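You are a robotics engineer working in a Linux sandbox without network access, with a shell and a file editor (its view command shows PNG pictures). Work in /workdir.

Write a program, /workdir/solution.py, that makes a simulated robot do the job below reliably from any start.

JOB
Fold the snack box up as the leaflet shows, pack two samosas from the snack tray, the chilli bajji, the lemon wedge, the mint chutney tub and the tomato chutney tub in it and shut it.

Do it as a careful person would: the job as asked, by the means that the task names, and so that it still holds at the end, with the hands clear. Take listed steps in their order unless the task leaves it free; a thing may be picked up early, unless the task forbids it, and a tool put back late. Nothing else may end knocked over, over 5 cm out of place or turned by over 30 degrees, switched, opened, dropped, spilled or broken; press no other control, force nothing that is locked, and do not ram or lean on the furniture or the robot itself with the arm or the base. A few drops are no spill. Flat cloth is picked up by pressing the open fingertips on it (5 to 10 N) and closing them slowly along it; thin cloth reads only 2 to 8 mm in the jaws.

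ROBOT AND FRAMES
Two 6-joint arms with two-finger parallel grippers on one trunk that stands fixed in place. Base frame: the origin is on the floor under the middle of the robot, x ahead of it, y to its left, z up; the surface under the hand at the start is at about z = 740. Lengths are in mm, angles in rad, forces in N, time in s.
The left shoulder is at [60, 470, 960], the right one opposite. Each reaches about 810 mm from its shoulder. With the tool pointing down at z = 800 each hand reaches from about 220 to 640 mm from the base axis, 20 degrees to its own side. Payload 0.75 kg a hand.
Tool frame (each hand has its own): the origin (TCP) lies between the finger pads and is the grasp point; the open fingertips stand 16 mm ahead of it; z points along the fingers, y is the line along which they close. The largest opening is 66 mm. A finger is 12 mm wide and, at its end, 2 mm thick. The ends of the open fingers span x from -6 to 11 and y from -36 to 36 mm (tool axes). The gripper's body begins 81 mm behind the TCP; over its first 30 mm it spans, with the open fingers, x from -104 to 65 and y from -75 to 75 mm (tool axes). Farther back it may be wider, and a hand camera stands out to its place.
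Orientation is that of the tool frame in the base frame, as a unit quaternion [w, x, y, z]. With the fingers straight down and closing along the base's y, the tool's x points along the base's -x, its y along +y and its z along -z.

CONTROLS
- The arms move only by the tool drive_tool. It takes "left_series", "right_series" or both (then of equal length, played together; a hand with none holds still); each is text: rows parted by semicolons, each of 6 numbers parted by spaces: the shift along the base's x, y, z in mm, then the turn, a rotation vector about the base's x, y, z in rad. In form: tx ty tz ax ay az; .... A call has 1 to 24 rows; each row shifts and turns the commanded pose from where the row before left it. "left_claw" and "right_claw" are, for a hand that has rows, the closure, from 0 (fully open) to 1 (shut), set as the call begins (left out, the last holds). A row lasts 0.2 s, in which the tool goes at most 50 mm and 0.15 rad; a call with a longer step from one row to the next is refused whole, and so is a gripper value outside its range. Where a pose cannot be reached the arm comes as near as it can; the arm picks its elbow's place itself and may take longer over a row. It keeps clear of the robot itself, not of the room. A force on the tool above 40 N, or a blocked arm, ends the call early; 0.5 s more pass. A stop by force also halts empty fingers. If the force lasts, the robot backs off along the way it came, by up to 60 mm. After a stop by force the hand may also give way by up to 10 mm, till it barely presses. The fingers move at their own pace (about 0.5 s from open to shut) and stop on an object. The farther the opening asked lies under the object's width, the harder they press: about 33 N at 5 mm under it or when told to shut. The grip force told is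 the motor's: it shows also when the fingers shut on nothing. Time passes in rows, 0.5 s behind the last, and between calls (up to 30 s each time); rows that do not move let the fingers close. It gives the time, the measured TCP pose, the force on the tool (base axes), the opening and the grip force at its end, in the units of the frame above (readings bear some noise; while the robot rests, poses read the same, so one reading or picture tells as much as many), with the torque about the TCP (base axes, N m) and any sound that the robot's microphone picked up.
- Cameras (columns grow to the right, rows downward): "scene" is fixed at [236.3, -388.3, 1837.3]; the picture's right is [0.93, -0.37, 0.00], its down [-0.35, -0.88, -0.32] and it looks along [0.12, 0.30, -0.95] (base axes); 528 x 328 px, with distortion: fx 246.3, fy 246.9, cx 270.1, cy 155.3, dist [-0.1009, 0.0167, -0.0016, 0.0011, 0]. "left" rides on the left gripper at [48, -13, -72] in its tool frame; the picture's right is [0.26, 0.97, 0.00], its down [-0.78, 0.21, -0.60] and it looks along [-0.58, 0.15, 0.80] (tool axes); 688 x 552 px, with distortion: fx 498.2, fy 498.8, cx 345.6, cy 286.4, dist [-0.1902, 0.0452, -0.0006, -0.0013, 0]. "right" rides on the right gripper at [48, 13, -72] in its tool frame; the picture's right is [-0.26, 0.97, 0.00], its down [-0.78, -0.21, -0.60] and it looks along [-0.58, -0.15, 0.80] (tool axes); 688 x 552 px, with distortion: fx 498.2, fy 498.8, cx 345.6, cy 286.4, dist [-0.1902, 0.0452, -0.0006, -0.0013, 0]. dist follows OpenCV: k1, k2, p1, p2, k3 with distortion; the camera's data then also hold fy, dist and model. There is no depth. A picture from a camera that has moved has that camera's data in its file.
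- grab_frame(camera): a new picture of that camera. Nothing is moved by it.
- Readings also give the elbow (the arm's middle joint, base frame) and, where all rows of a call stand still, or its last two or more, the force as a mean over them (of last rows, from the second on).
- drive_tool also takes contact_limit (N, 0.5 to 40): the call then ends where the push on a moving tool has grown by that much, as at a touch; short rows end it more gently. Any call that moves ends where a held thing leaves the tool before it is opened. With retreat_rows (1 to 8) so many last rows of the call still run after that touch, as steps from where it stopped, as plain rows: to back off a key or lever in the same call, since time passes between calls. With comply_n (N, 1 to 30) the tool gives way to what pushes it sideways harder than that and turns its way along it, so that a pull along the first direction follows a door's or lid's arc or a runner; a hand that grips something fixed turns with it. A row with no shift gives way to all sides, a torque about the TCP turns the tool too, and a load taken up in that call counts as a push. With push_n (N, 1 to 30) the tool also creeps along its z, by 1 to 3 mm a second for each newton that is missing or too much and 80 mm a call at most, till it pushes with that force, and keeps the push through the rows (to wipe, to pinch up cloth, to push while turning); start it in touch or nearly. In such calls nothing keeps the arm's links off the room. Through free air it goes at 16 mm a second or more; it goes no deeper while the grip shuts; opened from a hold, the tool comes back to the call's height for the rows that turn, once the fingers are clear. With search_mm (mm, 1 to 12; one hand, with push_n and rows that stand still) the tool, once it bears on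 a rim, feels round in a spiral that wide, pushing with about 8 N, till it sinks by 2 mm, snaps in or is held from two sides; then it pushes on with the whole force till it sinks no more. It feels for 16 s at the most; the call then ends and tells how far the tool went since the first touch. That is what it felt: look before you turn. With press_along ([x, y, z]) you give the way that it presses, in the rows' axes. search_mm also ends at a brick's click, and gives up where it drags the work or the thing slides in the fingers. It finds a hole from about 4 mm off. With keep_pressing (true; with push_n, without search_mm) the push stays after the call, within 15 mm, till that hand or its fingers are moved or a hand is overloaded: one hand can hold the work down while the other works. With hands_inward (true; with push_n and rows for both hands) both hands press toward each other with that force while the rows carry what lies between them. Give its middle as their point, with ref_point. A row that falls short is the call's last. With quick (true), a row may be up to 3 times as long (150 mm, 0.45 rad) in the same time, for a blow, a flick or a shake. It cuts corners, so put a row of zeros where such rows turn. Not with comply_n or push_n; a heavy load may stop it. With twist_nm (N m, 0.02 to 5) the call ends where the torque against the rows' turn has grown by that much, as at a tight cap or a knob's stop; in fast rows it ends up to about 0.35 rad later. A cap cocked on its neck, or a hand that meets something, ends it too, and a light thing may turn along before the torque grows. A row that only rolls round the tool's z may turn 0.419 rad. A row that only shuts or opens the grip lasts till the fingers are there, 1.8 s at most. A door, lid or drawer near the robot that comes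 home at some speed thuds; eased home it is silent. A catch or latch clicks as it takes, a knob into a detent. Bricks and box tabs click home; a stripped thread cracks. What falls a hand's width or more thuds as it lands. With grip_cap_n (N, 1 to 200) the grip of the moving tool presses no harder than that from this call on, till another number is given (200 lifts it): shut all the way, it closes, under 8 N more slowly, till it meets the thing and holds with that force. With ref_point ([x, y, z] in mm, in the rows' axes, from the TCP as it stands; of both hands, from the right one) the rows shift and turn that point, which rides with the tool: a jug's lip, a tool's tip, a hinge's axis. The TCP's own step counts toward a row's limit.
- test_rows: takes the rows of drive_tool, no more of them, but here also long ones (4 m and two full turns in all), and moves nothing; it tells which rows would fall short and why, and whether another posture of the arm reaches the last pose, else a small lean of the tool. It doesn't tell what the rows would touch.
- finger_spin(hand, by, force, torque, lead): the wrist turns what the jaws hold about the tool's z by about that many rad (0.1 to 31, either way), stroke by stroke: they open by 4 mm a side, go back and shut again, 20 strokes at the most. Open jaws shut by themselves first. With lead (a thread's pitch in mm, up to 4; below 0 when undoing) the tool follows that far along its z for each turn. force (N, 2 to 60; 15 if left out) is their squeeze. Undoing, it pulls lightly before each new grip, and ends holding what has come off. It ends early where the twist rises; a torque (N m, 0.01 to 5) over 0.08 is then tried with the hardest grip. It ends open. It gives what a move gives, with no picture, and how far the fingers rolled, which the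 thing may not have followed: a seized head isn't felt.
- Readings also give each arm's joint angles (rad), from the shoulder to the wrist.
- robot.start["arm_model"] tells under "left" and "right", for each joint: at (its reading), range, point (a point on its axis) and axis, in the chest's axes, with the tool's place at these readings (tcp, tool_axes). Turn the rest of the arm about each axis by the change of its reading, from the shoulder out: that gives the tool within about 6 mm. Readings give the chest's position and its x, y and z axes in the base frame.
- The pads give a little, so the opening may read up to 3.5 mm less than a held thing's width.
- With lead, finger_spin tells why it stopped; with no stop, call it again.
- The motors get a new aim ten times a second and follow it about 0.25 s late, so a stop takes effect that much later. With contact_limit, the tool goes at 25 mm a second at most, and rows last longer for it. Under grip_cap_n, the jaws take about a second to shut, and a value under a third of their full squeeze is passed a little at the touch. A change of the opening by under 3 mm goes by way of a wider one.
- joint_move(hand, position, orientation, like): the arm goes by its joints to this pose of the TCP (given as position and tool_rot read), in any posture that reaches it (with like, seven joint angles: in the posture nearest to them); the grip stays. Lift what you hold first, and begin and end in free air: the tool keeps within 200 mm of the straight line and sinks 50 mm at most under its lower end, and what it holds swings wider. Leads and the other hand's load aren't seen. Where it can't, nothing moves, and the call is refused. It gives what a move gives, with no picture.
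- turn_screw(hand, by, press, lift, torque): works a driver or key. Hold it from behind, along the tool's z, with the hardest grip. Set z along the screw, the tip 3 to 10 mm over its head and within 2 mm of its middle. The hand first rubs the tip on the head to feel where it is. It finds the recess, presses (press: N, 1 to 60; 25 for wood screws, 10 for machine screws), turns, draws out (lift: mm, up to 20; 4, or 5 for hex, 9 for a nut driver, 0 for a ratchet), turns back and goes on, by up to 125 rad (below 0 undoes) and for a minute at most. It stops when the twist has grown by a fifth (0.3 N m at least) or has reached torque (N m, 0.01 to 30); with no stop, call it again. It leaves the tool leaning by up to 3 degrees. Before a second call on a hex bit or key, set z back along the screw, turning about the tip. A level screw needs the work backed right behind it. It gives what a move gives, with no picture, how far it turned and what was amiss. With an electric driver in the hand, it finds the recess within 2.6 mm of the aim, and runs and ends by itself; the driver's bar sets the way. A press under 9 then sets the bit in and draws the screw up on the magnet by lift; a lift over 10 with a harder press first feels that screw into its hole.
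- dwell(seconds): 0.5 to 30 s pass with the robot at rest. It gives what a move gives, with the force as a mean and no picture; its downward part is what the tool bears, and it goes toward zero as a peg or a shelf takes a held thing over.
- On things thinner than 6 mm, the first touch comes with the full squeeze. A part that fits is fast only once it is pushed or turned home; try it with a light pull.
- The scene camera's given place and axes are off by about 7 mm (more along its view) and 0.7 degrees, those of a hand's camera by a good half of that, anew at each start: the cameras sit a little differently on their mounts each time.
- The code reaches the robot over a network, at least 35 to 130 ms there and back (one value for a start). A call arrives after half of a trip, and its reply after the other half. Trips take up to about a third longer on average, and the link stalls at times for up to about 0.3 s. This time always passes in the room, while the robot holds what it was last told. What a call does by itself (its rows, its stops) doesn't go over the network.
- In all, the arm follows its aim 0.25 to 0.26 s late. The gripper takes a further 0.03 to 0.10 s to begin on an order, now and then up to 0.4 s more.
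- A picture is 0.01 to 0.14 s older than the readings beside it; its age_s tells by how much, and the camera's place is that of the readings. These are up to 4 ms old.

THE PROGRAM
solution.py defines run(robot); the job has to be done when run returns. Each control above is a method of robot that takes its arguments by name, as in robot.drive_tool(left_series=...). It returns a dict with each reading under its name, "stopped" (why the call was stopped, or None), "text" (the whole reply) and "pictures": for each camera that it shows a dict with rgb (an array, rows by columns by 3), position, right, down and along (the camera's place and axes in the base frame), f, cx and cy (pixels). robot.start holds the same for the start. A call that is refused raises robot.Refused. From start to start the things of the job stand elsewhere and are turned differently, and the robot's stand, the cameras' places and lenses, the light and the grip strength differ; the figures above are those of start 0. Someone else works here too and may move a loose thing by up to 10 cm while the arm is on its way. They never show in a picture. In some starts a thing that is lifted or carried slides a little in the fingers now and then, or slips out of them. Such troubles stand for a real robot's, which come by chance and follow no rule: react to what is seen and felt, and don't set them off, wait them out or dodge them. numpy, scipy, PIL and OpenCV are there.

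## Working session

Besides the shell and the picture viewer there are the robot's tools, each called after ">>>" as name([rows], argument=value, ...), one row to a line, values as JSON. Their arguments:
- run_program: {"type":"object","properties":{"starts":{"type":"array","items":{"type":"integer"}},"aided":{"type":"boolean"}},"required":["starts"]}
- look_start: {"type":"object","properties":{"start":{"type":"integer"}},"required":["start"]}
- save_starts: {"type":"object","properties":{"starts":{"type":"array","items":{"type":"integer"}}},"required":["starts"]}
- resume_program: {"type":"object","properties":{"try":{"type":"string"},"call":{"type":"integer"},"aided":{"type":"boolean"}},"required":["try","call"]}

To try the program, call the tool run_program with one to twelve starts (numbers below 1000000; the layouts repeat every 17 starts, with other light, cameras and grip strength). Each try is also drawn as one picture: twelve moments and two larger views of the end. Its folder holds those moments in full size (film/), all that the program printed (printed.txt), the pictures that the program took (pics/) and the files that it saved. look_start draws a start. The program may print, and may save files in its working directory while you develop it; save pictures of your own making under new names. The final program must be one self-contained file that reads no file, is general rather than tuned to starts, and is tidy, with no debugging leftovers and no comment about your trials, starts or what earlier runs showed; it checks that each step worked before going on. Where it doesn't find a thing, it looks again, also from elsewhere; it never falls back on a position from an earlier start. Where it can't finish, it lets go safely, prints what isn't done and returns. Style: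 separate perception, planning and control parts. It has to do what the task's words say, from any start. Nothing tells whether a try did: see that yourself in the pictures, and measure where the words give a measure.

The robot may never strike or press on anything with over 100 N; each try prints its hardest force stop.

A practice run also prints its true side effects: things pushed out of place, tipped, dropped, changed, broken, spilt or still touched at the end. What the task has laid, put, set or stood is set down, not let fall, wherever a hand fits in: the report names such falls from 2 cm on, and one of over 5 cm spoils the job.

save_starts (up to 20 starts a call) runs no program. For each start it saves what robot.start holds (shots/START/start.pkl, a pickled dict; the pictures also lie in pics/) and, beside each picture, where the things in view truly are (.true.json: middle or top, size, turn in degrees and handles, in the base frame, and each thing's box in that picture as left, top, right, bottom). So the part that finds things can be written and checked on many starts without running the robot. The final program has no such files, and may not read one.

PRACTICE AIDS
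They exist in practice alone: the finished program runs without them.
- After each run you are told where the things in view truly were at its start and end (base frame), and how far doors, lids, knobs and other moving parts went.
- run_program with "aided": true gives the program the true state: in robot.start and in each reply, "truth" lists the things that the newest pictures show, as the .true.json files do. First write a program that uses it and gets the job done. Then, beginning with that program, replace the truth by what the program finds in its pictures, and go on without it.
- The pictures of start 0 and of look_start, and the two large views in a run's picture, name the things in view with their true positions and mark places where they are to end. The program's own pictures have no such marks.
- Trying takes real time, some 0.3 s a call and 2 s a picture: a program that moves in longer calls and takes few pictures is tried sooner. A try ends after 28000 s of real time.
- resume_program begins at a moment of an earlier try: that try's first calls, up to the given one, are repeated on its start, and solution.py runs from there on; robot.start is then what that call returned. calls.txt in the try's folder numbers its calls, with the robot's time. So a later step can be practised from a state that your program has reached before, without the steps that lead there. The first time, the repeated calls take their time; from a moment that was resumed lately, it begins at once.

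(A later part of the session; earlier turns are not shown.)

```bash
cd /workdir; cat src/c_control.py src/d_planning.py
```

```text
# ======================================================================================
# Control
# ======================================================================================

STIFFNESS = vec(76, 265, 227, 33, 60, 10.4)          # of the joints, N m per rad
SAG = rad([0, 0.168, 0.205, 0.8, 0.765, 0])         # per N m of the arm's weight
PLAY = rad([0.29, 0.093, 0.4, 0.1, 0.05, 0.2])      # how far a joint trails its aim by friction
PLAY_UNDER_LOAD = rad([0, 0.092, 0, 0, 0, 0])       # and how that grows, per N m
ROW_TIME, MOST_ROWS = 0.2, 24


def joint_loads(hand, q, push):
    """Torques on the joints from the arm's weight, and from exerting push at the fingertips."""
    T, points, axes = arm_chain(hand, q)
    top, elbow, wrist = points[1:4]
    masses = [(0.79, top + (elbow - top) * 0.62, 2), (0.32, elbow + (wrist - elbow) * 0.35, 3),
              (0.41, elbow + (wrist - elbow) * 0.83, 4), (0.715, wrist + T[:3, 2] * 99, 6)]
    weight = np.zeros(6)
    for mass, centre, joints in masses:
        weight[:joints] -= 9.81e-3 * mass * np.cross(axes, centre - points)[:joints, 2]
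    return weight, -(np.cross(apply(T, TIP) - points, push) * axes).sum(1) / 1000


class Arm:
    """Leads one soft arm along true poses, making up for its joints' sag, friction and errors."""

    def __init__(self, rig, hand):
        self.rig, self.world, self.hand = rig, rig.world, hand
        self.read(rig.robot.start)
        self.start_afresh()

    def start_afresh(self):
        """At the start and after a stop, the motors' aim is about where the arm stands."""
        self.goal = self.q.copy()                   # where the joints should be
        self.aim = forward(self.hand, self.q)       # what the motors were last told
        self.push = np.zeros(3)                     # force that the fingertips should exert
        self.trend = np.zeros(6)                    # the way each joint last went
        self.trust = 0                              # how often the aim has been checked

    def read(self, reply):
        hand = self.hand
        w, x, y, z = reply[hand + "_tool_rot"]
        angles = np.delete(np.array(reply[hand + "_joint angles"], float), 2)
        T = frame(Rotation.from_quat([x, y, z, w]).as_matrix(), reply[hand + "_position"])
        q = joints_for(hand, T)
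        self.q = angles if q is None or abs(q - angles).max() > 0.2 else q
        self.opening = float(reply[hand + "_gripper_width"])
        self.squeeze = float(reply[hand + "_grip_force"])

    def pose(self):
        return self.world.tool(self.hand, self.q)

    def target(self):
        return self.world.tool(self.hand, self.goal)

    def tip(self):
        return apply(self.pose(), TIP)

    def lag(self):
        """How far the fingertips are from where they should be."""
        return apply(self.target(), TIP) - self.tip()

    def exerted(self):
        """The force that the fingertips exert, reckoned from how far the joints trail."""
        J = np.array([joint_loads(self.hand, self.q, e)[1] / STIFFNESS for e in np.eye(3)]).T
        return self.push + np.linalg.lstsq(J, self.q - self.goal, rcond=None)[0]

    def through(self, stations, speed=200, push=None, claw=None):
        """A move through joint readings; push is a force, or one for each station."""
        pushes = np.broadcast_to(np.zeros(3) if push is None else push, (len(stations), 3))
        states, cost = [np.r_[self.goal, self.push]], [0.0]
        T = forward(self.hand, self.goal)
        for state in np.c_[np.array(stations), pushes]:
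            first = states[-1]
            for u in np.linspace(0, 1, int(abs(state - first)[:6].max() / 0.03) + 2)[1:]:
                states.append(first + (state - first) * u)
                change = states[-1] - states[-2]
                before, T = T, forward(self.hand, states[-1][:6])
                shift, turn = step_between(before, T)
                cost.append(cost[-1] + 1e-6 + max(
                    np.linalg.norm(shift) / (speed * ROW_TIME),
                    np.linalg.norm(turn) / min(0.12, 0.03 + speed * 0.0008),
                    abs(change[:6]).max() / 0.16, np.linalg.norm(change[6:]) / 3.0))
        return Move(self, np.array(states), np.array(cost), claw, speed > 45)

    def along(self, poses, speed=50, push=None, claw=None):
        """A move through true poses in straight lines."""
        stations, pushes = [], []
        wanted = np.broadcast_to(np.zeros(3) if push is None else push, (len(poses), 3))
        before, first = self.target(), self.push
        for T, last in zip(poses, wanted):
            shift, turn = step_between(before, T)
            count = int(max(np.linalg.norm(shift) / 12, np.linalg.norm(turn) / 0.08)) + 1
            for u in np.linspace(0, 1, count + 1)[1:]:
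                stations.append(self.world.readings_for(self.hand, blend(before, T, u)))
                pushes.append(first + (last - first) * u)
            before, first = T, last
        if any(q is None for q in stations):
            raise Trouble("a pose is out of the %s arm's reach" % self.hand)
        return self.through(stations, speed, np.array(pushes), claw)

    def row(self, q, push):
        """The row that brings the joints to q with this push."""
        weight, load = joint_loads(self.hand, q, push)
        before = joint_loads(self.hand, self.goal, self.push)[1]
        play = PLAY + PLAY_UNDER_LOAD * abs(weight + load)
        change = q - self.goal - (load - before) / STIFFNESS
        self.trend = np.clip(self.trend + change / (0.1 * play), -1, 1)
        aim = forward(self.hand, q - SAG * weight - load / STIFFNESS + self.trend * play)
        row = np.concatenate(step_between(self.aim, aim))
        self.aim, self.goal, self.push = aim, q, push
        return " ".join("%.5f" % v for v in row)

    def follow(self, poses, speed=50, push=None, claw=None, **options):
        return self.rig.play(self.along(poses, speed, push, claw), **options)

    def grip(self, opening, **options):
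        return self.rig.play(self.through([self.goal], push=self.push, claw=opening), **options)

    def learn(self):
        """In free air, whatever keeps the tool off its goal is an error in the aim on record."""
        gain = max(1 / (1 + self.trust), 0.4)
        shift, turn = step_between(forward(self.hand, self.goal), forward(self.hand, self.q))
        self.aim = frame(rot(gain * turn) @ self.aim[:3, :3], self.aim[:3, 3] + gain * shift)
        self.goal = self.goal + gain * (self.q - self.goal)
        self.trust += 1

    def settle(self, T, within=1.0, tries=3):
        """Bring the tool to a pose in free air."""
        for _ in range(tries):
            self.learn()
            if np.linalg.norm(self.tip() - apply(T, TIP)) < within:
                break
            self.follow([T], 40)

    def look(self):
        picture = self.rig.robot.grab_frame(camera=self.hand)["pictures"][self.hand]
        q = joints_for(self.hand, given_camera_pose(picture) @ inverse(nominal_mount(self.hand)))
        return View(self.hand, picture, self.q if q is None else q, self.opening)


class Move:
    """Joint goals and pushes of one arm, with the number of rows that each may be reached in."""

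    def __init__(self, arm, states, cost, claw, brisk):
        self.arm, self.states, self.cost, self.claw, self.brisk = arm, states, cost, claw, brisk

    def row(self, share):
        state = np.array([np.interp(share * self.cost[-1], self.cost, c) for c in self.states.T])
        return self.arm.row(state[:6], state[6:])

    def rest(self):
        """What is left of the move from where the arm stands."""
        left = self.states[abs(self.states[:, :6] - self.arm.q).max(1).argmin():]
        return self.arm.through(left[:, :6], 45, left[:, 6:], self.claw)


class Rig:
    """Both arms."""

    def __init__(self, robot, world):
        self.robot, self.world = robot, world
        self.arms = {hand: Arm(self, hand) for hand in HANDS}
        self.clicks = 0                 # how many have been heard

    def note(self, reply):
        for arm in self.arms.values():
            arm.read(reply)
        self.clicks += sum(line.count("click") for line in reply["text"].split("\n") if "heard" in line)

    def wait(self, seconds):
        self.note(self.robot.dwell(seconds=seconds))

    def play(self, *moves, carrying=False, **options):
        """Play moves together; brisk ones begin and end softly.

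        Card that slides out of the jaws ends nothing, unless the hand is carrying it.
        """
        count = int(np.ceil(max(move.cost[-1] for move in moves)))
        marks = np.arange(1.0, count + 1)
        if count > 1 and any(move.brisk for move in moves):
            marks = np.r_[0.35, marks[:-1], count - vec(0.45, 0.15, 0)]
        for move in moves:
            if move.claw is not None:
                options[move.arm.hand + "_claw"] = float(np.clip(1 - move.claw / OPEN, 0, 1))
        for chunk in np.array_split(marks / count, -(-len(marks) // MOST_ROWS)):
            series = {move.arm.hand + "_series": ";".join(move.row(share) for share in chunk)
                      for move in moves}
            reply = self.robot.drive_tool(**series, **options)
            self.note(reply)
            if reply["stopped"] or "short by" in reply["text"]:
                for move in moves:
                    move.arm.start_afresh()
                if "left the tool" in reply["text"] and not carrying:
                    return self.play(*(move.rest() for move in moves), carrying=True, **options)
                raise Trouble("an arm was held up (%s)" % (reply["stopped"] or "out of reach"))


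# ======================================================================================
# Planning
# ======================================================================================

TAPER = rad(5.6)                # the fingers' inner faces recede from the tips by this angle


def _panel_cloud(outline):
    rim = [np.linspace(a, b, int(np.linalg.norm(b - a) / 7) + 2)[:-1]
           for a, b in zip(outline, np.roll(outline, -1, 0))]
    low, high = outline.min(0), outline.max(0)
    grid = np.mgrid[low[0] + 7:high[0]:14, low[1] + 7:high[1]:14].reshape(2, -1).T
    flat = np.vstack(rim + [grid[inside_polygon(grid, outline)]])
    return np.c_[flat, np.full(len(flat), CARD / 2)]


PANEL_CLOUDS = {name: _panel_cloud(panel.outline) for name, panel in PANELS.items()}


def box_cloud(frames):
    return np.vstack([apply(T, PANEL_CLOUDS[name]) for name, T in frames.items()])


def tray_cloud(T):
    rim = _panel_cloud(block((-0.5, 0.5), (-0.5, 0.5), [0])[[0, 1, 3, 2], :2] * TRAY[:2])[:, :2]
    rim = rim[(abs(rim) > TRAY[:2] / 2 - 1).any(1)]
    return apply(T, np.c_[rim, np.full(len(rim), TRAY[2])])


def leaflet_cloud(T):
    x, y = np.meshgrid(np.linspace(0, LEAFLET[0], 15), np.linspace(-0.5, 0.5, 15) * LEAFLET[1])
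    z = LEAFLET[2] * (1 - abs(2 * x / LEAFLET[0] - 1))
    return apply(T, np.stack([x, y, z], -1).reshape(-1, 3))


def hands_cloud(poses, opening):
    return np.vstack([hand_cloud(T, opening) for T in poses])


def hand_cloud(T, opening):
    jaw = [piece + [0, opening / 2, 0] for piece in (FINGER, CARRIAGE)]
    pieces = jaw + [piece * [1, -1, 1] for piece in jaw] + PALM
    return apply(T, np.vstack([(piece[:, None] + piece[None])[np.triu_indices(len(piece))] / 2
                               for piece in pieces]))


def leaning(heading, lean=0.0, roll=0.0):
    """Tool axes with the fingers leaning from straight down toward a heading."""
    return rot_z(heading) @ rot_y(np.pi - lean) @ rot_z(roll)


def placed(point, R, own=TIP):
    """The pose that puts a point of the tool at a point in the room."""
    return frame(R, point - R @ own)


def drawn_back(T, distance):
    return shifted(T, -distance * T[:3, 2])


def crease_frame(frames, name, along=0.0):
    """A frame on a panel's crease: x along it, y out along the panel, z the way it folds."""
    panel = PANELS[name]
    return frames[name] @ frame(np.array([panel.axis, panel.out, EZ]).T,
                                panel.pivot + panel.axis * along)


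def width_of(name, along):
    """How far a panel reaches from a point on its crease."""
    panel = PANELS[name]
    out = np.arange(0.1, 200, 0.2)
    line = panel.pivot + panel.axis * along + out[:, None] * panel.out
    return out[inside_polygon(line[:, :2], panel.outline)].max()


def kept_angle(deepest):
    """The angle that a crease springs back to after a fold this deep was held a while."""
    return max(0.0, min(deepest - rad(17), 0.63 * deepest - rad(5)))


def crease_moment(angle, kept):
    """The moment, in N mm, that a long crease takes on the way up from where it rests."""
    most = np.interp(angle, rad([17, 36, 60, 90]), [520, 380, 240, 170])
    return most * np.clip((angle - kept) / (rad(17) + 0.55 * kept), 0, 1)


class Bite:
    """A way to have a flap between the jaws.

    The leading finger's tip bears on the flap near its crease and the trailing finger on its
    free edge, so that turning the hand bends the crease without pushing the box away.
    """

    def __init__(self, name, along, lead, slant, flip, gap=8.0):
        self.name, self.along, self.lead, self.slant, self.flip = name, along, lead, slant, flip
        self.width, self.gap = width_of(name, along), gap
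        self.opening = ((self.width - gap) * np.sin(lead - TAPER) + CARD * np.cos(lead))

    def crease(self, frames):
        return crease_frame(frames, self.name, self.along)

    def axes(self, lead, slant=None):
        across = vec(0, -np.sin(lead), np.cos(lead))
        return (rot(across * (self.slant if slant is None else slant))
                @ oriented(-vec(0, np.cos(lead), np.sin(lead)), across * self.flip))

    def trailing_tip(self, opening):
        return TIP - [0, self.flip * opening / 2, 0]

    def holding(self, frames, opening=None, clear=0.0):
        """The pose with the flap in the jaws; if they are wider, the trailing finger stays."""
        R = self.axes(self.lead)
        tip = vec(0, self.gap, CARD / 2) - self.flip * R[:, 1] * (self.opening + clear)
        return self.crease(frames) @ placed(tip, R, self.trailing_tip(opening or self.opening))

    def pinching(self, frames):
        """The pose with the flap between the shut jaws."""
        return self.crease(frames) @ placed(vec(0, self.gap, 0), self.axes(0.0))

    def pushing(self, frames, lead, overlap, clear=0.0):
        """The pose in which the open jaws' trailing finger bears on the flap from outside."""
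        slope = max(0.0, lead - TAPER)
        R = self.axes(lead)
        tip = vec(0, self.width - overlap * np.cos(slope), -CARD / 2 - overlap * np.sin(slope))
        return self.crease(frames) @ placed(tip - self.flip * R[:, 1] * clear, R,
                                            self.trailing_tip(OPEN))


class Planner:
    """Judges poses and finds ways between them."""

    def __init__(self, rig):
        self.rig, self.world = rig, rig.world
        self.furniture = np.zeros((0, 3))           # points on the tray and the leaflet
        self.things = []                            # the food and the tubs

    def fixtures(self, but=None):
        return np.vstack([self.furniture] + [t.cloud() for t in self.things if t is not but])

    def other_arm(self, hand):
        arm = self.rig.arms[OTHER[hand]]
        _, joints, _ = arm_chain(arm.hand, arm.goal)
        forearm = np.linspace(joints[2], joints[3], 8)[:, None] + 35 * np.vstack([np.eye(3), -np.eye(3)])
        return np.vstack([hand_cloud(arm.target(), arm.opening), forearm.reshape(-1, 3)])

    def everything(self, hand):
        return np.vstack([box_cloud(self.world.frames()), self.fixtures(), self.other_arm(hand)])

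    def room(self, hand, poses, opening, avoid=None, touch=None):
        """The least room, in mm, along these poses: to the joints' limits and to things.

        The whole hand has to keep off the points in avoid, all but the fingers off those in touch.
        """
        least, before = 60.0, None
        for T in poses:
            q = self.world.readings_for(hand, T)
            if q is None or (before is not None and abs(q - before).max() > 1.6):
                return -100.0
            before = q
            least = min(least, 120 * np.minimum(q - Q_LOW, Q_HIGH - q).min(),
                        2 * body_clearance(forward(hand, q), opening),
                        apply(T, np.vstack(PALM))[:, 2].min() - TABLE_Z)
            if avoid is not None and len(avoid):
                least = min(least, np.min(hand_distances(T, opening, avoid)))
            if touch is not None:
                least = min(least, 2 * hand_distances(T, opening, touch)[1].min())
        return least

    @staticmethod
    def best(choices, score, what):
        """The choice with the highest score, which has to be positive."""
        top, choice = max(((score(c), c) for c in choices), key=lambda pair: pair[0])
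        if top <= 0:
            raise Trouble("found no way to %s (%.0f)" % (what, top))
        return choice

    def _raised(self, hand, T, height):
        inward = unit((shoulder(hand) - T[:3, 3]) * [1, 1, 0])
        for share in (0, 0.4, 0.8, 1.3):
            q = self.world.readings_for(hand, shifted(T, height * (EZ + share * inward)))
            if q is not None and (q > Q_LOW).all() and (q < Q_HIGH).all():
                return q
        return None

    def _exits(self, hand, T):
        """Ways out from a pose, back along the fingers and up: their lengths and stations."""
        yield 0, []
        for back, height in ((0, 50), (0, 110), (70, 0), (0, 180), (70, 130), (0, 260)):
            stations = [self._raised(hand, drawn_back(T, back), h) for h in sorted({0, height})
                        if h or back]
            if all(q is not None for q in stations):
                yield back + height, stations

    def route(self, arm, T, opening):
        """Joint stations that take the hand to a pose through free air."""
        hand, points = arm.hand, self.everything(arm.hand)
        end = self.world.readings_for(hand, T)
        if end is None:
            raise Trouble("a pose is out of the %s arm's reach" % hand)

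        def clearance(q):
            pose = self.world.tool(hand, q)
            return min(min(np.min(hand_distances(pose, w, points)),
                           apply(pose, hand_corners(w))[:, 2].min() - TABLE_Z,
                           3 * body_clearance(forward(hand, q), w)) for w in {arm.opening, opening})

        def spare(stations, to_beat):
            path = np.vstack([np.linspace(a, b, int(abs(b - a).max() / 0.06) + 2)[1:]
                              for a, b in zip([arm.goal] + stations, stations)])
            off = [abs(path - q).max(1) * 60 + gap - 2 for q, gap in ends]
            least = np.inf
            for q, a, b in zip(path, *off):
                least = min(least, clearance(q) - min(20, a, b))
                if least < to_beat:
                    break
            return least

        ends = [(q, clearance(q)) for q in (arm.goal, end)]
        top = (-np.inf, None)
        for (_, out), (_, back) in sorted(product(self._exits(hand, arm.target()), self._exits(hand, T)),
                                          key=lambda pair: pair[0][0] + pair[1][0]):
            stations = out + back[::-1] + [end]
            top = max(top, (spare(stations, top[0]), stations), key=lambda pair: pair[0])
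            if top[0] >= 0:
                break
        if top[0] < -14:
            raise Trouble("found no free way for the %s hand" % hand)
        return top[1]
```

```bash
cd /workdir; cat src/e_job.py; cat dev/exp.py; cat solution.py
```

```text
# ======================================================================================
# The job
# ======================================================================================

HOLD_FORCE = 20.0

# Rolling the front wall with one finger: the angles of its three creases and the hand's lean
# (degrees), the finger's overlap with the free edge, and its forces along and across the card.
ROLL = [(7, 0, 0, 35, 12, 0, 0), (17, 8, 7, 22, 10, 1, 4.5), (36, 8, 7, 14, 10, 1, 3.5),
        (60, 7, 6, 8, 11, 1, 3), (75, 7, 6, 6, 11, 0, 3), (90, 7, 6, 4, 10, 0, 3),
        (93, 20, 12, 0, 10, 0, 8), (93, 42, 11, 0, 10, 0, 6.5), (84, 50, 11, 0, 10, 3, 6),
        (85, 70, 11, 0, 10, 3, 6), (87, 90, 11, 0, 10, 2, 7), (87, 92, 22, 0, 10, 2, 10),
        (87, 92, 40, 0, 10, 0, 8)]


# Hand poses for calibration, from the blank's floor: ahead, aside, height; heading, lean, roll.
CALIBRATION = [(-90, 170, 960, 20, 0, 0), (-40, 130, 850, 50, 20, 40), (-20, 130, 835, 60, 35, -50),
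               (-110, 200, 850, -10, 10, -30)]


def trace(*words):
    pass


class Job:
    def __init__(self, robot):
        self.robot = robot
        self.world = World(robot.start["pictures"]["scene"])
        self.rig = Rig(robot, self.world)
        self.arms = self.rig.arms
        self.plan = Planner(self.rig)

    # ---- who does what ---------------------------------------------------------------

    def share_out(self):
        """Name the hands and the box's sides after the way the blank lies."""
        front_to_left = self.world.box()[1, 0] > 0
        self.front, self.back = (self.arms[h] for h in (HANDS if front_to_left else HANDS[::-1]))
        self.near, self.far = "+-" if front_to_left else "-+"
        self.toward_robot = 1 if front_to_left else -1

    def frames(self, base=None, **angles):
        """The panels' frames, were the box or some of its creases elsewhere."""
        return panel_frames(self.world.box() if base is None else base,
                            {**self.world.angles(), **angles})

    # ---- first look round ------------------------------------------------------------

    def overlook(self):
        return View("scene", self.robot.grab_frame(camera="scene")["pictures"]["scene"])

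    def fly(self, poses):
        """Take both hands, well above everything, to their poses."""
        self.rig.play(*(arm.through([self.world.readings_for(hand, poses[hand])], claw=OPEN)
                        for hand, arm in self.arms.items()))
        for arm in self.arms.values():
            arm.learn()

    def calibrate(self):
        """Find the blank, and from it and the fingers' outlines the errors of arms and cameras."""
        world = self.world
        self.fly({hand: frame(leaning(0.0), (300, -400 * SIDE[hand], 1060)) for hand in HANDS})
        self.sides = {hand: arm.look() for hand, arm in self.arms.items()}
        for view in self.sides.values():
            trace("fingers", world.see_fingers(view))
        scene = self.overlook()
        place, fit = find_blank(world, scene)
        trace("blank", place, fit)
        world.assume("box", place, [8, 8, 0.04])
        scene.seen = world.see_box(scene)
        trace("look", scene)
        x, y = np.clip(place[:2], (390, -60), (450, 60))
        for dx, dy, z, *angles in CALIBRATION:
            heading, lean, roll = rad(angles)
            self.fly({hand: frame(leaning(s * heading, lean, s * roll), (x + dx, y - s * dy, z))
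                      for hand, s in SIDE.items()})
            for arm in self.arms.values():
                self.look(arm)

    # ---- getting about ---------------------------------------------------------------

    def travel(self, arm, T, opening=None):
        stations = self.plan.route(arm, T, arm.opening if opening is None else opening)
        self.rig.play(arm.through(stations, claw=opening))
        arm.learn()

    def park(self, arm):
        self.travel(arm, frame(leaning(0.0), (330, -380 * SIDE[arm.hand], 980)))

    def view_poses(self, arm, point, bearing, height):
        """Poses, fingers about down, from which the camera sees a point toward a bearing."""
        mount = self.world.mount(arm.hand)
        for turn in rad([0, 15, -15, 30, -30, 50, -50]):
            for lean in rad([0, 15, -15]):
                R = leaning(bearing + turn + SIDE[arm.hand] * 0.26, lean)
                sight = R @ mount[:3, :3] @ unit([0, -0.15, 1])
                eye = point + sight * height / sight[2]
                yield abs(turn) + abs(lean), placed(eye, R, mount[:3, 3])

    def look_at(self, arm, point, bearing, height=250):
        points = self.plan.everything(arm.hand)
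        _, T = self.plan.best(
            self.view_poses(arm, point, bearing, height),
            lambda c: (min(self.plan.room(arm.hand, [c[1]], OPEN, points), 25) - 10) / (1 + c[0]),
            "look at the work")
        self.travel(arm, T, OPEN)
        return self.look(arm)

    def look(self, arm):
        view = arm.look()
        view.seen = self.world.see_box(view)
        trace("look", view)
        return view

    # ---- holding the box down --------------------------------------------------------

    def hold(self, arm, spots, avoid, force=HOLD_FORCE):
        """Press shut fingers on one of some spots (box frame), keeping off the other hand's way."""
        box, hand = self.world.box(), arm.hand
        card = box_cloud(self.world.frames())
        avoid = np.vstack([avoid, self.plan.fixtures, card[card[:, 2] > TABLE_Z + 12]])

        def choices():
            for rank, spot in enumerate(spots):
                point = apply(box, np.r_[spot, CARD + 1])
                heading = np.arctan2(*(point - shoulder(hand))[1::-1])
                for turn in rad([0, 35, -35]):
                    for lean in rad([15, 28, 40]):
                        for roll in rad([0, 60, -60, 120, -120]):
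                            yield (3 * rank + 10 * lean + abs(roll),
                                   placed(point, leaning(heading + turn, lean, roll)))

        cost, T = self.plan.best(
            choices(), lambda c: (min(self.plan.room(hand, [c[1]], 0, avoid), 25) - 4) / (20 + c[0]),
            "hold the box down")
        self.travel(arm, shifted(T, 25 * EZ), 0)
        arm.follow([T, T], 60, push=[np.zeros(3), -force * EZ])
        trace("hold", arm)

    def let_go(self, arm):
        T = arm.target()
        arm.follow([T, shifted(T, 30 * EZ)], 80)

    # ---- moving the box --------------------------------------------------------------

    def take_wall(self, arm, wall, alongs, avoid, places=()):
        """Pinch a standing wall from above, so that the box can be taken to some places."""
        frames, box = self.frames(), self.world.box()
        points = np.vstack([self.plan.fixtures, self.plan.other_arm(arm.hand), avoid])

        def score(bite):
            T = bite.pinching(frames)
            way = [drawn_back(T, 45), T] + [place @ inverse(box) @ T for place in places]
            return min(self.plan.room(arm.hand, way, 30, points, box_cloud(frames)), 25) / (1 + bite.slant ** 2)

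        bite = self.plan.best((Bite(wall, along, 0.0, slant, flip, 20) for along, slant, flip
                               in product(alongs, rad([0, 20, -20]), (1, -1))), score, "take the box")
        T = bite.pinching(frames)
        self.travel(arm, drawn_back(T, 45), 30)
        arm.follow([T], 70)
        arm.grip(0)
        trace("wall", arm)

    def carry(self, arm, place, lift=0.0):
        """Take the box, which the hand has by a wall, to a place."""
        T = place @ inverse(self.world.box()) @ arm.target()
        arm.follow([shifted(T, lift * EZ)], 60)
        self.world.x[self.world.at["box"]] = [*place[:2, 3], np.arctan2(place[1, 0], place[0, 0])]
        self.world.loosen("box", [3, 3, 0.03])

    def leave_wall(self, arm):
        arm.grip(26)
        arm.follow([drawn_back(arm.target(), 45)], 90)

    # ---- folding ---------------------------------------------------------------------

    def push_path(self, bite, start, end, kept, clear=0.0):
        """Poses and forces for pushing a flap on with the trailing finger, fingers about down."""
        poses, forces = [], []
        for angle in np.linspace(start, end, int(abs(end - start) / rad(8)) + 2):
            frames = self.frames(**{bite.name: angle})
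            lean, overlap, grab = (np.interp(angle, rad([20, 50, 85]), values) for values in
                                   (rad([12, 10, 4]), (7.5, 9, 13), (4, 3, 0)))
            poses.append(bite.pushing(frames, np.pi / 2 - angle - lean, overlap, clear))
            forces.append(bite.crease(frames)[:3, :3]
                          @ [0, -grab, crease_moment(angle, kept) / (bite.width - 5)])
        return poses, forces

    def choose_push(self, name, arms, alongs, deepest):
        """The arm and the way to push a flap over from where it rests."""
        angle, card = self.world.angle(name), box_cloud(self.world.frames())

        def score(choice):
            arm, bite = choice
            poses = self.push_path(bite, angle, deepest, angle)[0]
            room = self.plan.room(arm.hand, [shifted(poses[0], 35 * EZ)] + poses[::4], OPEN,
                                  self.plan.fixtures, card)
            return min(room, 20) / (1 + bite.slant ** 2)

        return self.plan.best(((arm, Bite(name, along, 0.0, slant, flip)) for arm, along, slant, flip in
                               product(arms, alongs, rad([0, 18, -18, 32, -32]), (1, -1))),
                              score, "push the " + name)

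    def turn_path(self, bite, start, end):
        return [bite.holding(self.frames(**{bite.name: angle}))
                for angle in np.linspace(start, end, int(abs(end - start) / rad(10)) + 2)]

    def way_in(self, bite):
        frames, wide = self.frames(), bite.opening + 18
        return [drawn_back(bite.holding(frames, wide, clear), back)
                for back, clear in ((40, 7), (6, 4), (0, 0.5))]

    def choose_bite(self, name, arms, alongs, deepest):
        """The arm and the bite that fold a flap, as it stands on the table, with most room."""
        frames, angle = self.frames(), self.world.angle(name)
        card = box_cloud(frames)

        def choices():
            for along, slant, lead, flip in product(alongs, rad([0, 18, -18, 36, -36]), rad([25, 35, 45]), (1, -1)):
                for gap in range(8, int(width_of(name, along)) - 14, 2):
                    bite = Bite(name, along, lead, slant, flip, gap)
                    if apply(bite.holding(frames), hand_corners(bite.opening))[:, 2].min() > TABLE_Z + 1:
                        yield from ((arm, bite) for arm in arms)
                        break

        def score(choice):
            arm, bite = choice
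            entry = self.way_in(bite)[::2]
            rest = self.turn_path(bite, angle, rad(70))[::2] + self.push_path(bite, rad(70), deepest)[0][::3]
            room = min(self.plan.room(arm.hand, entry, bite.opening + 18, self.plan.fixtures, card),
                       self.plan.room(arm.hand, entry[1:] + rest, bite.opening, self.plan.fixtures))
            return min(room, 20) * (bite.width - bite.gap) / (1 + bite.lead ** 2 + bite.slant ** 2)

        return self.plan.best(choices(), score, "take hold of the " + name)

    def twist_path(self, bite, start, end):
        return [bite.pinching(self.frames(**{bite.name: angle}))
                for angle in np.linspace(start, end, int(abs(end - start) / rad(15)) + 2)]

    def choose_twist(self, arm, ear, deepest):
        """How to pinch an ear from above so that the hand can turn it all the way in."""
        upward = np.sign(crease_frame(self.frames(), ear)[2, 0])

        def score(bite):
            poses = self.twist_path(bite, self.world.angle(ear), deepest)
            room = self.plan.room(arm.hand, [drawn_back(poses[0], 35)] + poses, 0, self.plan.fixtures)
            return min(room, 30) / (1 + 3 * np.cos(bite.slant) ** 2)

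        return self.plan.best((Bite(ear, 6 * upward, 0.0, -slant * upward, flip, 33) for slant, flip
                               in product(rad([90, 78, 102]), (1, -1))), score, "turn the " + ear)

    def twist(self, arm, bite, deepest):
        ear = bite.name
        poses = self.twist_path(bite, self.world.angle(ear), deepest)
        self.travel(arm, drawn_back(poses[0], 35), 24)
        arm.follow(poses[:1], 70)
        arm.grip(0)
        arm.follow(poses, 120)
        trace("turned", arm)
        trace("look", arm.look())
        self.robot.dwell(seconds=7)
        kept = kept_angle(deepest)
        arm.follow(self.twist_path(bite, deepest, kept), 120)
        arm.grip(24)
        arm.follow([drawn_back(arm.target(), 35)], 90)
        self.world.assume(ear, kept, rad(6))

    # ---- the double front wall -------------------------------------------------------

    def roll_path(self, bite, steps):
        poses, forces = [], []
        for front, top, inner, lean, overlap, grab, force in steps:
            frames = self.frames(front=rad(front), top=rad(top), inner=rad(inner))
            poses.append(bite.pushing(frames, rad(90 - front - top - inner - lean), overlap))
            forces.append(bite.crease(frames)[:3, :3] @ [0, -grab, force])
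        return poses, forces

    def choose_roll(self):
        card = box_cloud(self.world.frames())

        def score(bite):
            poses = self.roll_path(bite, ROLL)[0]
            way = [shifted(poses[0], self.world.box()[:3, :3] @ [25, 0, 30])] + poses
            return min(self.plan.room(self.front.hand, way, OPEN, self.plan.fixtures), 25) / (1 + bite.slant ** 2)

        return self.plan.best((Bite("inner", 0.0, 0.0, slant, flip) for slant, flip in
                               product(rad([0, 15, -15]), (1, -1))), score, "roll the front wall")
exec(open('/workdir/dev/lib.py').read())
def truth_now(px):
    return px.state()
def setup(job,px):
    global trace
    job.count=0
    def trace(tag,o=None,*more):
        w=job.world
        if isinstance(o,View):
            job.count+=1; name='%03d'%px.n; save(name,o); s=getattr(o,'seen',{})
            if 'snack box' in px.truth and not hasattr(job,'offset'): job.offset=w.box()@inverse(frame(rot_z(truebox(px)[2]),[*truebox(px)[:2],740]))
            d=''
            if 'snack box' in px.fresh:
                t=truebox(px); E=inverse(job.offset@frame(rot_z(t[2]),[*t[:2],740]))@w.box(); d='err %s %.1f'%(E[:2,3].round(1),np.degrees(np.arctan2(E[1,0],E[0,0])))
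            px.log(tag,o.camera,name,np.sum(list(s.values()),0),d,'|',' '.join('%s=%.1f'%(n.replace(' ',''),np.degrees(a)) for n,a in w.angles().items() if abs(a)>.02),'|',px.state(),*more)
        elif isinstance(o,Arm): where(px,o,tag)
        else: px.log(tag,o,*more)
def jdump(name,job):
    extra={k:v for k,v in job.__dict__.items() if k not in('robot','world','rig','arms','plan','front','back')}; extra['fixtures']=job.plan.fixtures
    dump(name,job.robot,job.rig,**extra)
def jload(path,robot):
    px,w,rig=load(path,robot); d=pickle.load(open('/workdir/runs/'+path+'.pkl','rb')); extra=d[3] if len(d)>3 else {}
    job=Job.__new__(Job); job.robot=px; job.world=w; job.rig=rig; job.arms=rig.arms; job.plan=Planner(rig); job.plan.fixtures=extra.pop('fixtures',job.plan.fixtures); job.__dict__.update(extra); job.share_out(); setup(job,px)
    return job,px,w
exec(open('/workdir/dev/exp.py').read())
def run(robot):
    px=Proxy(robot); job=Job(px); setup(job,px); w=job.world; px.log('t0',time.strftime('%X'))
    job.calibrate(); px.log('t1',time.strftime('%X')); job.share_out(); L,R=job.arms['left'],job.arms['right']
    V=list(job.sides.values()); job.sides=None
    job.fly({h:frame(leaning(rad(-15)*SIDE[h]*-1,rad(-5)),(380,-400*SIDE[h],1000)) for h in HANDS}); V+=[L.look(),R.look()]
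    pickle.dump(([(v.camera,v.q,v.opening,v.rgb,v.lens) for v in V],w.__dict__,px.truth),open('views.pkl','wb')); jdump('cal',job)
    B=w.box(); P=frame(rot_z(rad(4)),B[:3,3]+[15,0,0])@frame(B[:3,:3]); spots={job.front.hand:(60,0),job.back.hand:(-260,0)}
    T={h:placed(apply(B,[*s,CARD+1]),leaning(np.arctan2(*(apply(B,[*s,0])-shoulder(h))[1::-1]),rad(20))) for h,s in spots.items()}
    job.rig.play(*(a.through([w.readings_for(h,shifted(T[h],50*EZ))],claw=0) for h,a in job.arms.items())); L.learn(); R.learn()
    job.rig.play(*(a.along([T[h],T[h]],60,push=[0*EZ,-5*EZ]) for h,a in job.arms.items()))
    T1={h:P@inverse(B)@T[h] for h in T}
    job.rig.play(*(a.along([T[h],T1[h]],40,push=-5*EZ+2.5*unit(T1[h][:3,3]-T[h][:3,3])) for h,a in job.arms.items()))
    where(px,L,'drag'); where(px,R,'drag')
    job.rig.play(*(a.along([T1[h],shifted(T1[h],120*EZ)],100) for h,a in job.arms.items()))
    w.assume('box',[*P[:2,3],np.arctan2(P[1,0],P[0,0])],[8,8,.04]); px.log('want',w.x[:3]); job.look(L); job.look(R); px.log('got',w.x[:3]); px.log('t2',time.strftime('%X'))
```

```bash
cd /workdir; cat dev/lib.py; cat dev/dry.sh dev/lg.sh dev/l2.sh dev/sh.py; cat dev/lay.py; ls dev runs
```

```text
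import glob,pickle,json,sys,os
for _f in sorted(glob.glob('/workdir/src/[a-z]_*.py')): exec(compile(open(_f).read(),_f,'exec'))
np.set_printoptions(precision=2,suppress=True,linewidth=200)
def overlay(view):
    im=(255*(view.rgb/255.)**0.7).astype(np.uint8).copy(); sg=getattr(view,'seen',None); e=sg and sg.edges
    if e is not None:
        for p,a,c,cl in zip(e['uv'],sg.agree,e['on_card'],e['clear']):
            if cl: cv2.circle(im,tuple(np.round(p*16).astype(int)),16 if view.camera!='scene' else 6,((0,255,255) if a else (255,0,255)) if c else ((0,200,0) if a else (255,0,0)),-1,cv2.LINE_AA,4)
    return im
def sheet(ims,cols,path='/workdir/v/a.png',scale=1):
    ims=[cv2.resize(i,None,fx=scale,fy=scale,interpolation=cv2.INTER_AREA) if scale!=1 else i for i in ims]
    H=max(i.shape[0] for i in ims);W=max(i.shape[1] for i in ims); S=np.zeros((H*-(-len(ims)//cols),W*cols,3),np.uint8)
    for k,i in enumerate(ims): S[k//cols*H:k//cols*H+i.shape[0],k%cols*W:k%cols*W+i.shape[1]]=i
    cv2.imwrite(path,S[:,:,::-1])
import time
SHORT=lambda n:n.replace('snack box ','').replace('right ','R').replace('left ','L').replace(' wall','').replace(' ','')
class Proxy:
    "logs calls; keeps the newest truth"
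    def __init__(s,robot,n=0): s.r=robot; s.start=robot.start; s.Refused=robot.Refused; s.n=n; s.truth={}; s.f=open('dbg.txt','w'); s.last=robot.start; s.take(robot.start); s.t0=time.time()
    def take(s,r):
        t=r.get('truth'); t=t['things'] if isinstance(t,dict) else (t or []); s.fresh=[]
        for k in t:
            n=k['name']; n=n+'2' if n in s.fresh else n
            s.truth[n]=k; s.fresh.append(n)
    def __getattr__(s,m):
        if m.startswith('__'): raise AttributeError(m)
        def f(**kw):
            r=getattr(s.r,m)(**kw); s.n+=1; s.take(r)
            if 't' in r: s.last=r
            for l in r['text'].split('\n'):
                if l and not l.startswith(('left_','right_','t:','chest','taken')) and 'allow' not in l: s.log('   !',l[:230])
            return r
        return f
    def log(s,*a): print('[%d]'%s.n,*a,file=s.f,flush=True)
    def state(s):
        b=s.truth.get('snack box',{})
        return ('box %s %s tilt %s | '%(b.get('centre'),b.get('yaw'),b.get('tilt')))+' '.join('%s=%.1f'%(SHORT(n),s.truth[n]['now']) for n in s.fresh if 'now' in s.truth[n] and abs(s.truth[n]['now'])>0.15)
def truebox(px):
    b=px.truth['snack box']; return vec(*b['centre'][:2],rad(b['yaw']-90))
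def save(name,view): cv2.imwrite(name+'.jpg',overlay(view)[:,:,::-1])
def tool_axes(z,y):
    z=unit(z); y=unit(np.asarray(y,float)-z*(z@y)); return np.array([np.cross(y,z),y,z]).T
def at(p,R,off=TIP): return frame(R,np.asarray(p,float)-R@off)

def dump(name,px,rig,**extra):
    pickle.dump((px.n,rig.world.__dict__,{h:{k:v for k,v in a.__dict__.items() if k not in('rig','world')} for h,a in rig.arms.items()},extra),open(name+'.pkl','wb')); px.log('checkpoint',name)
def load(path,robot):
    d=pickle.load(open('/workdir/runs/'+path+'.pkl','rb')); n,wd,ad=d[:3]; px=Proxy(robot,n); w=World.__new__(World); w.__dict__=wd
    rig=Rig.__new__(Rig); rig.robot=px; rig.world=w; rig.arms={}
    for h in ad: a=rig.arms[h]=Arm.__new__(Arm); a.__dict__=dict(ad[h],rig=rig,world=w)
    return px,w,rig
def where(px,a,tag,off=TIP):
    Bi=inverse(a.world.box()); p=apply(Bi@a.pose(),off); px.log(tag,a.hand[0],'tip',p.round(1),'err',(p-apply(Bi@a.target(),off)).round(1),'turn',np.degrees(Bi[:3,:3]@step_between(a.target(),a.pose())[1]).round(1),'ex',(Bi[:3,:3]@a.exerted()).round(1),'w',a.opening,'sq',getattr(a,'squeeze',0))
def snap(px,a,name,fit=False):
    v=a.look()
    if fit: a.world.see_box(v)
    save(name,v); px.log(name,px.state()); return v
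def fly(a,T,claw=None):
    a.rig.play(a.through([a.world.readings_for(a.hand,T)],claw=claw)); a.learn()
def up(T,d): return frame(T[:3,:3],T[:3,3]+[0,0,d])
def back(T,d): return frame(T[:3,:3],T[:3,3]-T[:3,2]*d)
def fork(C,W,s,lead,lean,flip,opening=None):
    "C: crease frame (x axis, y out, z normal; origin mid-thickness). returns pose, opening"
    z=-vec(0,np.cos(lead),np.sin(lead)); n=vec(0,-np.sin(lead),np.cos(lead))
    w=max((W-s)*(np.sin(lead)-0.098*np.cos(lead))+CARD*np.cos(lead),CARD)
    R=rot(n*lean)@tool_axes(z,n*flip)
    return C@at(vec(0,s,CARD/2)-n*w/2+n*((opening or w)-w)/2,R),w
def crease(F,name,along):
    p=PANELS[name]; return F[name]@frame(np.array([p.axis,p.out,EZ]).T,p.pivot+p.axis*along)

class Dry:
    "offline stand-in: checks reach and keep-out only"
    Refused=Exception
    def __init__(s): s.start={'text':'','t':0}; s.rows=0
    def dwell(s,**k): return {'text':''}
def dry():
    global snap,dump,where
    snap=lambda *a,**k:None; dump=lambda *a,**k:None; where=lambda *a,**k:None
    Proxy.log=lambda s,*a:print(*a); Arm.learn=lambda s:None; Job.look=lambda s,a:None; Arm.look=lambda s:None
    def play(rig,*moves,**o):
        for m in moves:
            a=m.arm
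            if m.claw is not None: a.opening=m.claw
            Ts=[a.world.tool(a.hand,q) for q in m.states[:,:6]]; Q=m.states[:,:6]
            lim=np.minimum(Q-Q_LOW,Q_HIGH-Q).min(0); body=min(body_clearance(forward(a.hand,q),a.opening) for q in Q); low=min(apply(T,hand_corners(a.opening))[:,2].min() for T in Ts)-740
            import inspect; ln=[f.lineno for f in inspect.stack() if f.function=='run'][0]
            print('line',ln,a.hand[0],'rows %d'%m.cost[-1],'q',Q[-1],'body %.0f low %.0f'%(body,low),'<<<< LIMIT' if lim.min()<0 else '','<<<< BODY' if body<4 else '','<<<< TABLE' if low<-1 else '')
            a.goal=a.q=Q[-1]; a.push=m.states[-1,6:]
    Rig.play=play
    os.chdir('/tmp'); run(Dry())

def pic(path):
    p=json.load(open(path[:-4]+'.json')); p['rgb']=cv2.imread(path)[:,:,::-1].copy(); return p
def view_of(path,opening=66):
    p=pic(path); cam=os.path.basename(path)[:-4].split('_')[1]
    if cam=='scene': return View(cam,p)
    return View(cam,p,joints_for(cam,given_camera_pose(p)@inverse(nominal_mount(cam))),opening)
cd /workdir; python3 -c "exec(open('solution.py').read()); dry()" 2>&1 | tail -${1:-50}
/workdir/dev/last.sh ${1:-60} 450 | sed -E 's/[LR]frontear=89..//g; s/ (front|inner|walltop|[LR]side)=(89|90)\..//g; s/ (front|top|inner|side.|frontear.)=(8[789]|9[01])\..//g; s/box \[.*tilt 0//; s/turn \[[^]]*\]//; s/back=0\..//; s/  +/ /g' | cut -c1-${2:-200}
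d=$(ls -d /workdir/runs/* | tail -1); cut -c1-500 $d/dbg.txt | sed -E 's/[LR](back|front)ear=[0-9.]*//g; s/ (front|inner|walltop|[LR]side)=(89|90)\..//g; s/ (front|top|inner|side.|frontear.|backear.)=(8[3-9]|9[01])\..//g; s/turn \[[^]]*\]//; s/\.0([],])/\1/g; s/ tilt 0//; s/  +/ /g' | cut -c1-${2:-170} | tail -${1:-60}; tail -3 $d/printed.txt
import sys,glob,cv2,numpy as np,os
# sh.py [run] cols scale names...
a=sys.argv[1:]
d=sorted(glob.glob('/workdir/runs/*'))[-1]
if not a[0].isdigit(): d=glob.glob('/workdir/runs/'+a.pop(0)[1:]+'*')[0]
cols=int(a[0]); sc=float(a[1]); ims=[]
for n in a[2:]:
    for f in sorted(glob.glob(d+'/'+n+('' if '.' in n else '.jpg'))):
        i=cv2.resize(cv2.imread(f),None,fx=sc,fy=sc,interpolation=cv2.INTER_AREA if sc<1 else cv2.INTER_CUBIC); cv2.putText(i,os.path.basename(f)[:-4],(4,16),0,.55,(0,255,255),1,cv2.LINE_AA); ims.append(i)
H=max(i.shape[0] for i in ims);W=max(i.shape[1] for i in ims); S=np.zeros((H*-(-len(ims)//cols),W*cols,3),np.uint8)
for k,i in enumerate(ims): S[k//cols*H:k//cols*H+i.shape[0],k%cols*W:k%cols*W+i.shape[1]]=i
cv2.imwrite('/workdir/v/a.png',S); print(S.shape)
exec(open('/workdir/dev/lib.py').read())
def things(k):
    out={}
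    for cam in ('left','right','scene'):
        t=json.load(open('/workdir/shots/%d/pics/000_%s.true.json'%(k,cam)))['things']; seen=[]
        for a in t:
            n=a['name']; n=n+'2' if n in seen else n; seen.append(n); out[n]=a
    return out
if __name__=='__main__':
  ims=[];c=4.2
  for k in range(17):
    im=np.full((200,340,3),255,np.uint8); px=lambda x,y:(int((700-y)/c),int((950-x)/c)); t=things(k)
    poly=lambda P,col,th=1:cv2.polylines(im,[np.array([px(*p[:2]) for p in P])],True,col,th,cv2.LINE_AA)
    b=t['snack box']; B=frame(rot_z(rad(b['yaw']-90)),(*b['centre'][:2],740))
    for p in PANELS.values(): poly(apply(B,np.c_[p.outline,0*p.outline[:,0]]),(160,110,50))
    for n,a in t.items():
        if n.startswith('snack box') or 'size' not in a: continue
        s=np.array(a['size'][:2])/2; R=rot_z(rad(a.get('yaw',0)))[:2,:2]
        poly((np.array([(1,1),(1,-1),(-1,-1),(-1,1)])*s)@R.T+a['centre'][:2],(0,0,255) if 'tub' in n else (255,0,0) if 'tray' in n else (0,150,0))
    for x in(185,400,600): cv2.line(im,px(x,720),px(x,-720),(200,200,200),1)
    for y in(-300,0,300): cv2.line(im,px(60,y),px(960,y),(200,200,200),1)
    cv2.putText(im,str(k),(3,15),0,.6,(0,0,0),2); ims.append(im)
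    print(k,[(n[:6],a['centre'][:2],a.get('yaw')) for n,a in t.items() if not n.startswith('snack box ') and ('tray' in n or 'tub' in n or 'leaf' in n)])
  sheet(ims,4)
dev:
__pycache__
armerr.pkl
c1.py
c2.py
cam.py
dry.sh
e1.py
e2.py
exp.py
f1.py
f2.py
f3.py
g1.py
id1.py
id2.py
id3.py
id4.py
kin.py
l2.sh
last.sh
lay.py
lg.sh
lib.py
mounts.pkl
o1.py
p1.py
p2.py
piv.py
r1.py
sh.py
t1.py
top.py
w0.pkl
w1.pkl
w1.py
w10.pkl
w14.pkl
w16.pkl
w2.pkl
w3.pkl
w4.pkl
w5.pkl
w6.pkl
w7.pkl
w9.pkl

runs:
002_start1
003_start1
004_start1
004_start9
005_start1
005_start11
006_start1
007_start8
008_start8
009_start8
010_start8
011_start8
012_start4
012_start8
013_start8
014_start8
015_start8
016_start8
017_start8
018_start8
019_start8
020_start8
021_start8
022_start8
023_start8
024_start8
025_start8
026_start8
027_start8
028_start8
029_start8
030_start8
031_start8
032_start8
033_start8
034_start8
035_start8
036_start8
037_start8
038_start8
039_start8
040_start8
041_start0
041_start1
041_start10
041_start14
041_start16
041_start2
041_start3
041_start4
041_start5
041_start6
041_start7
041_start9
```

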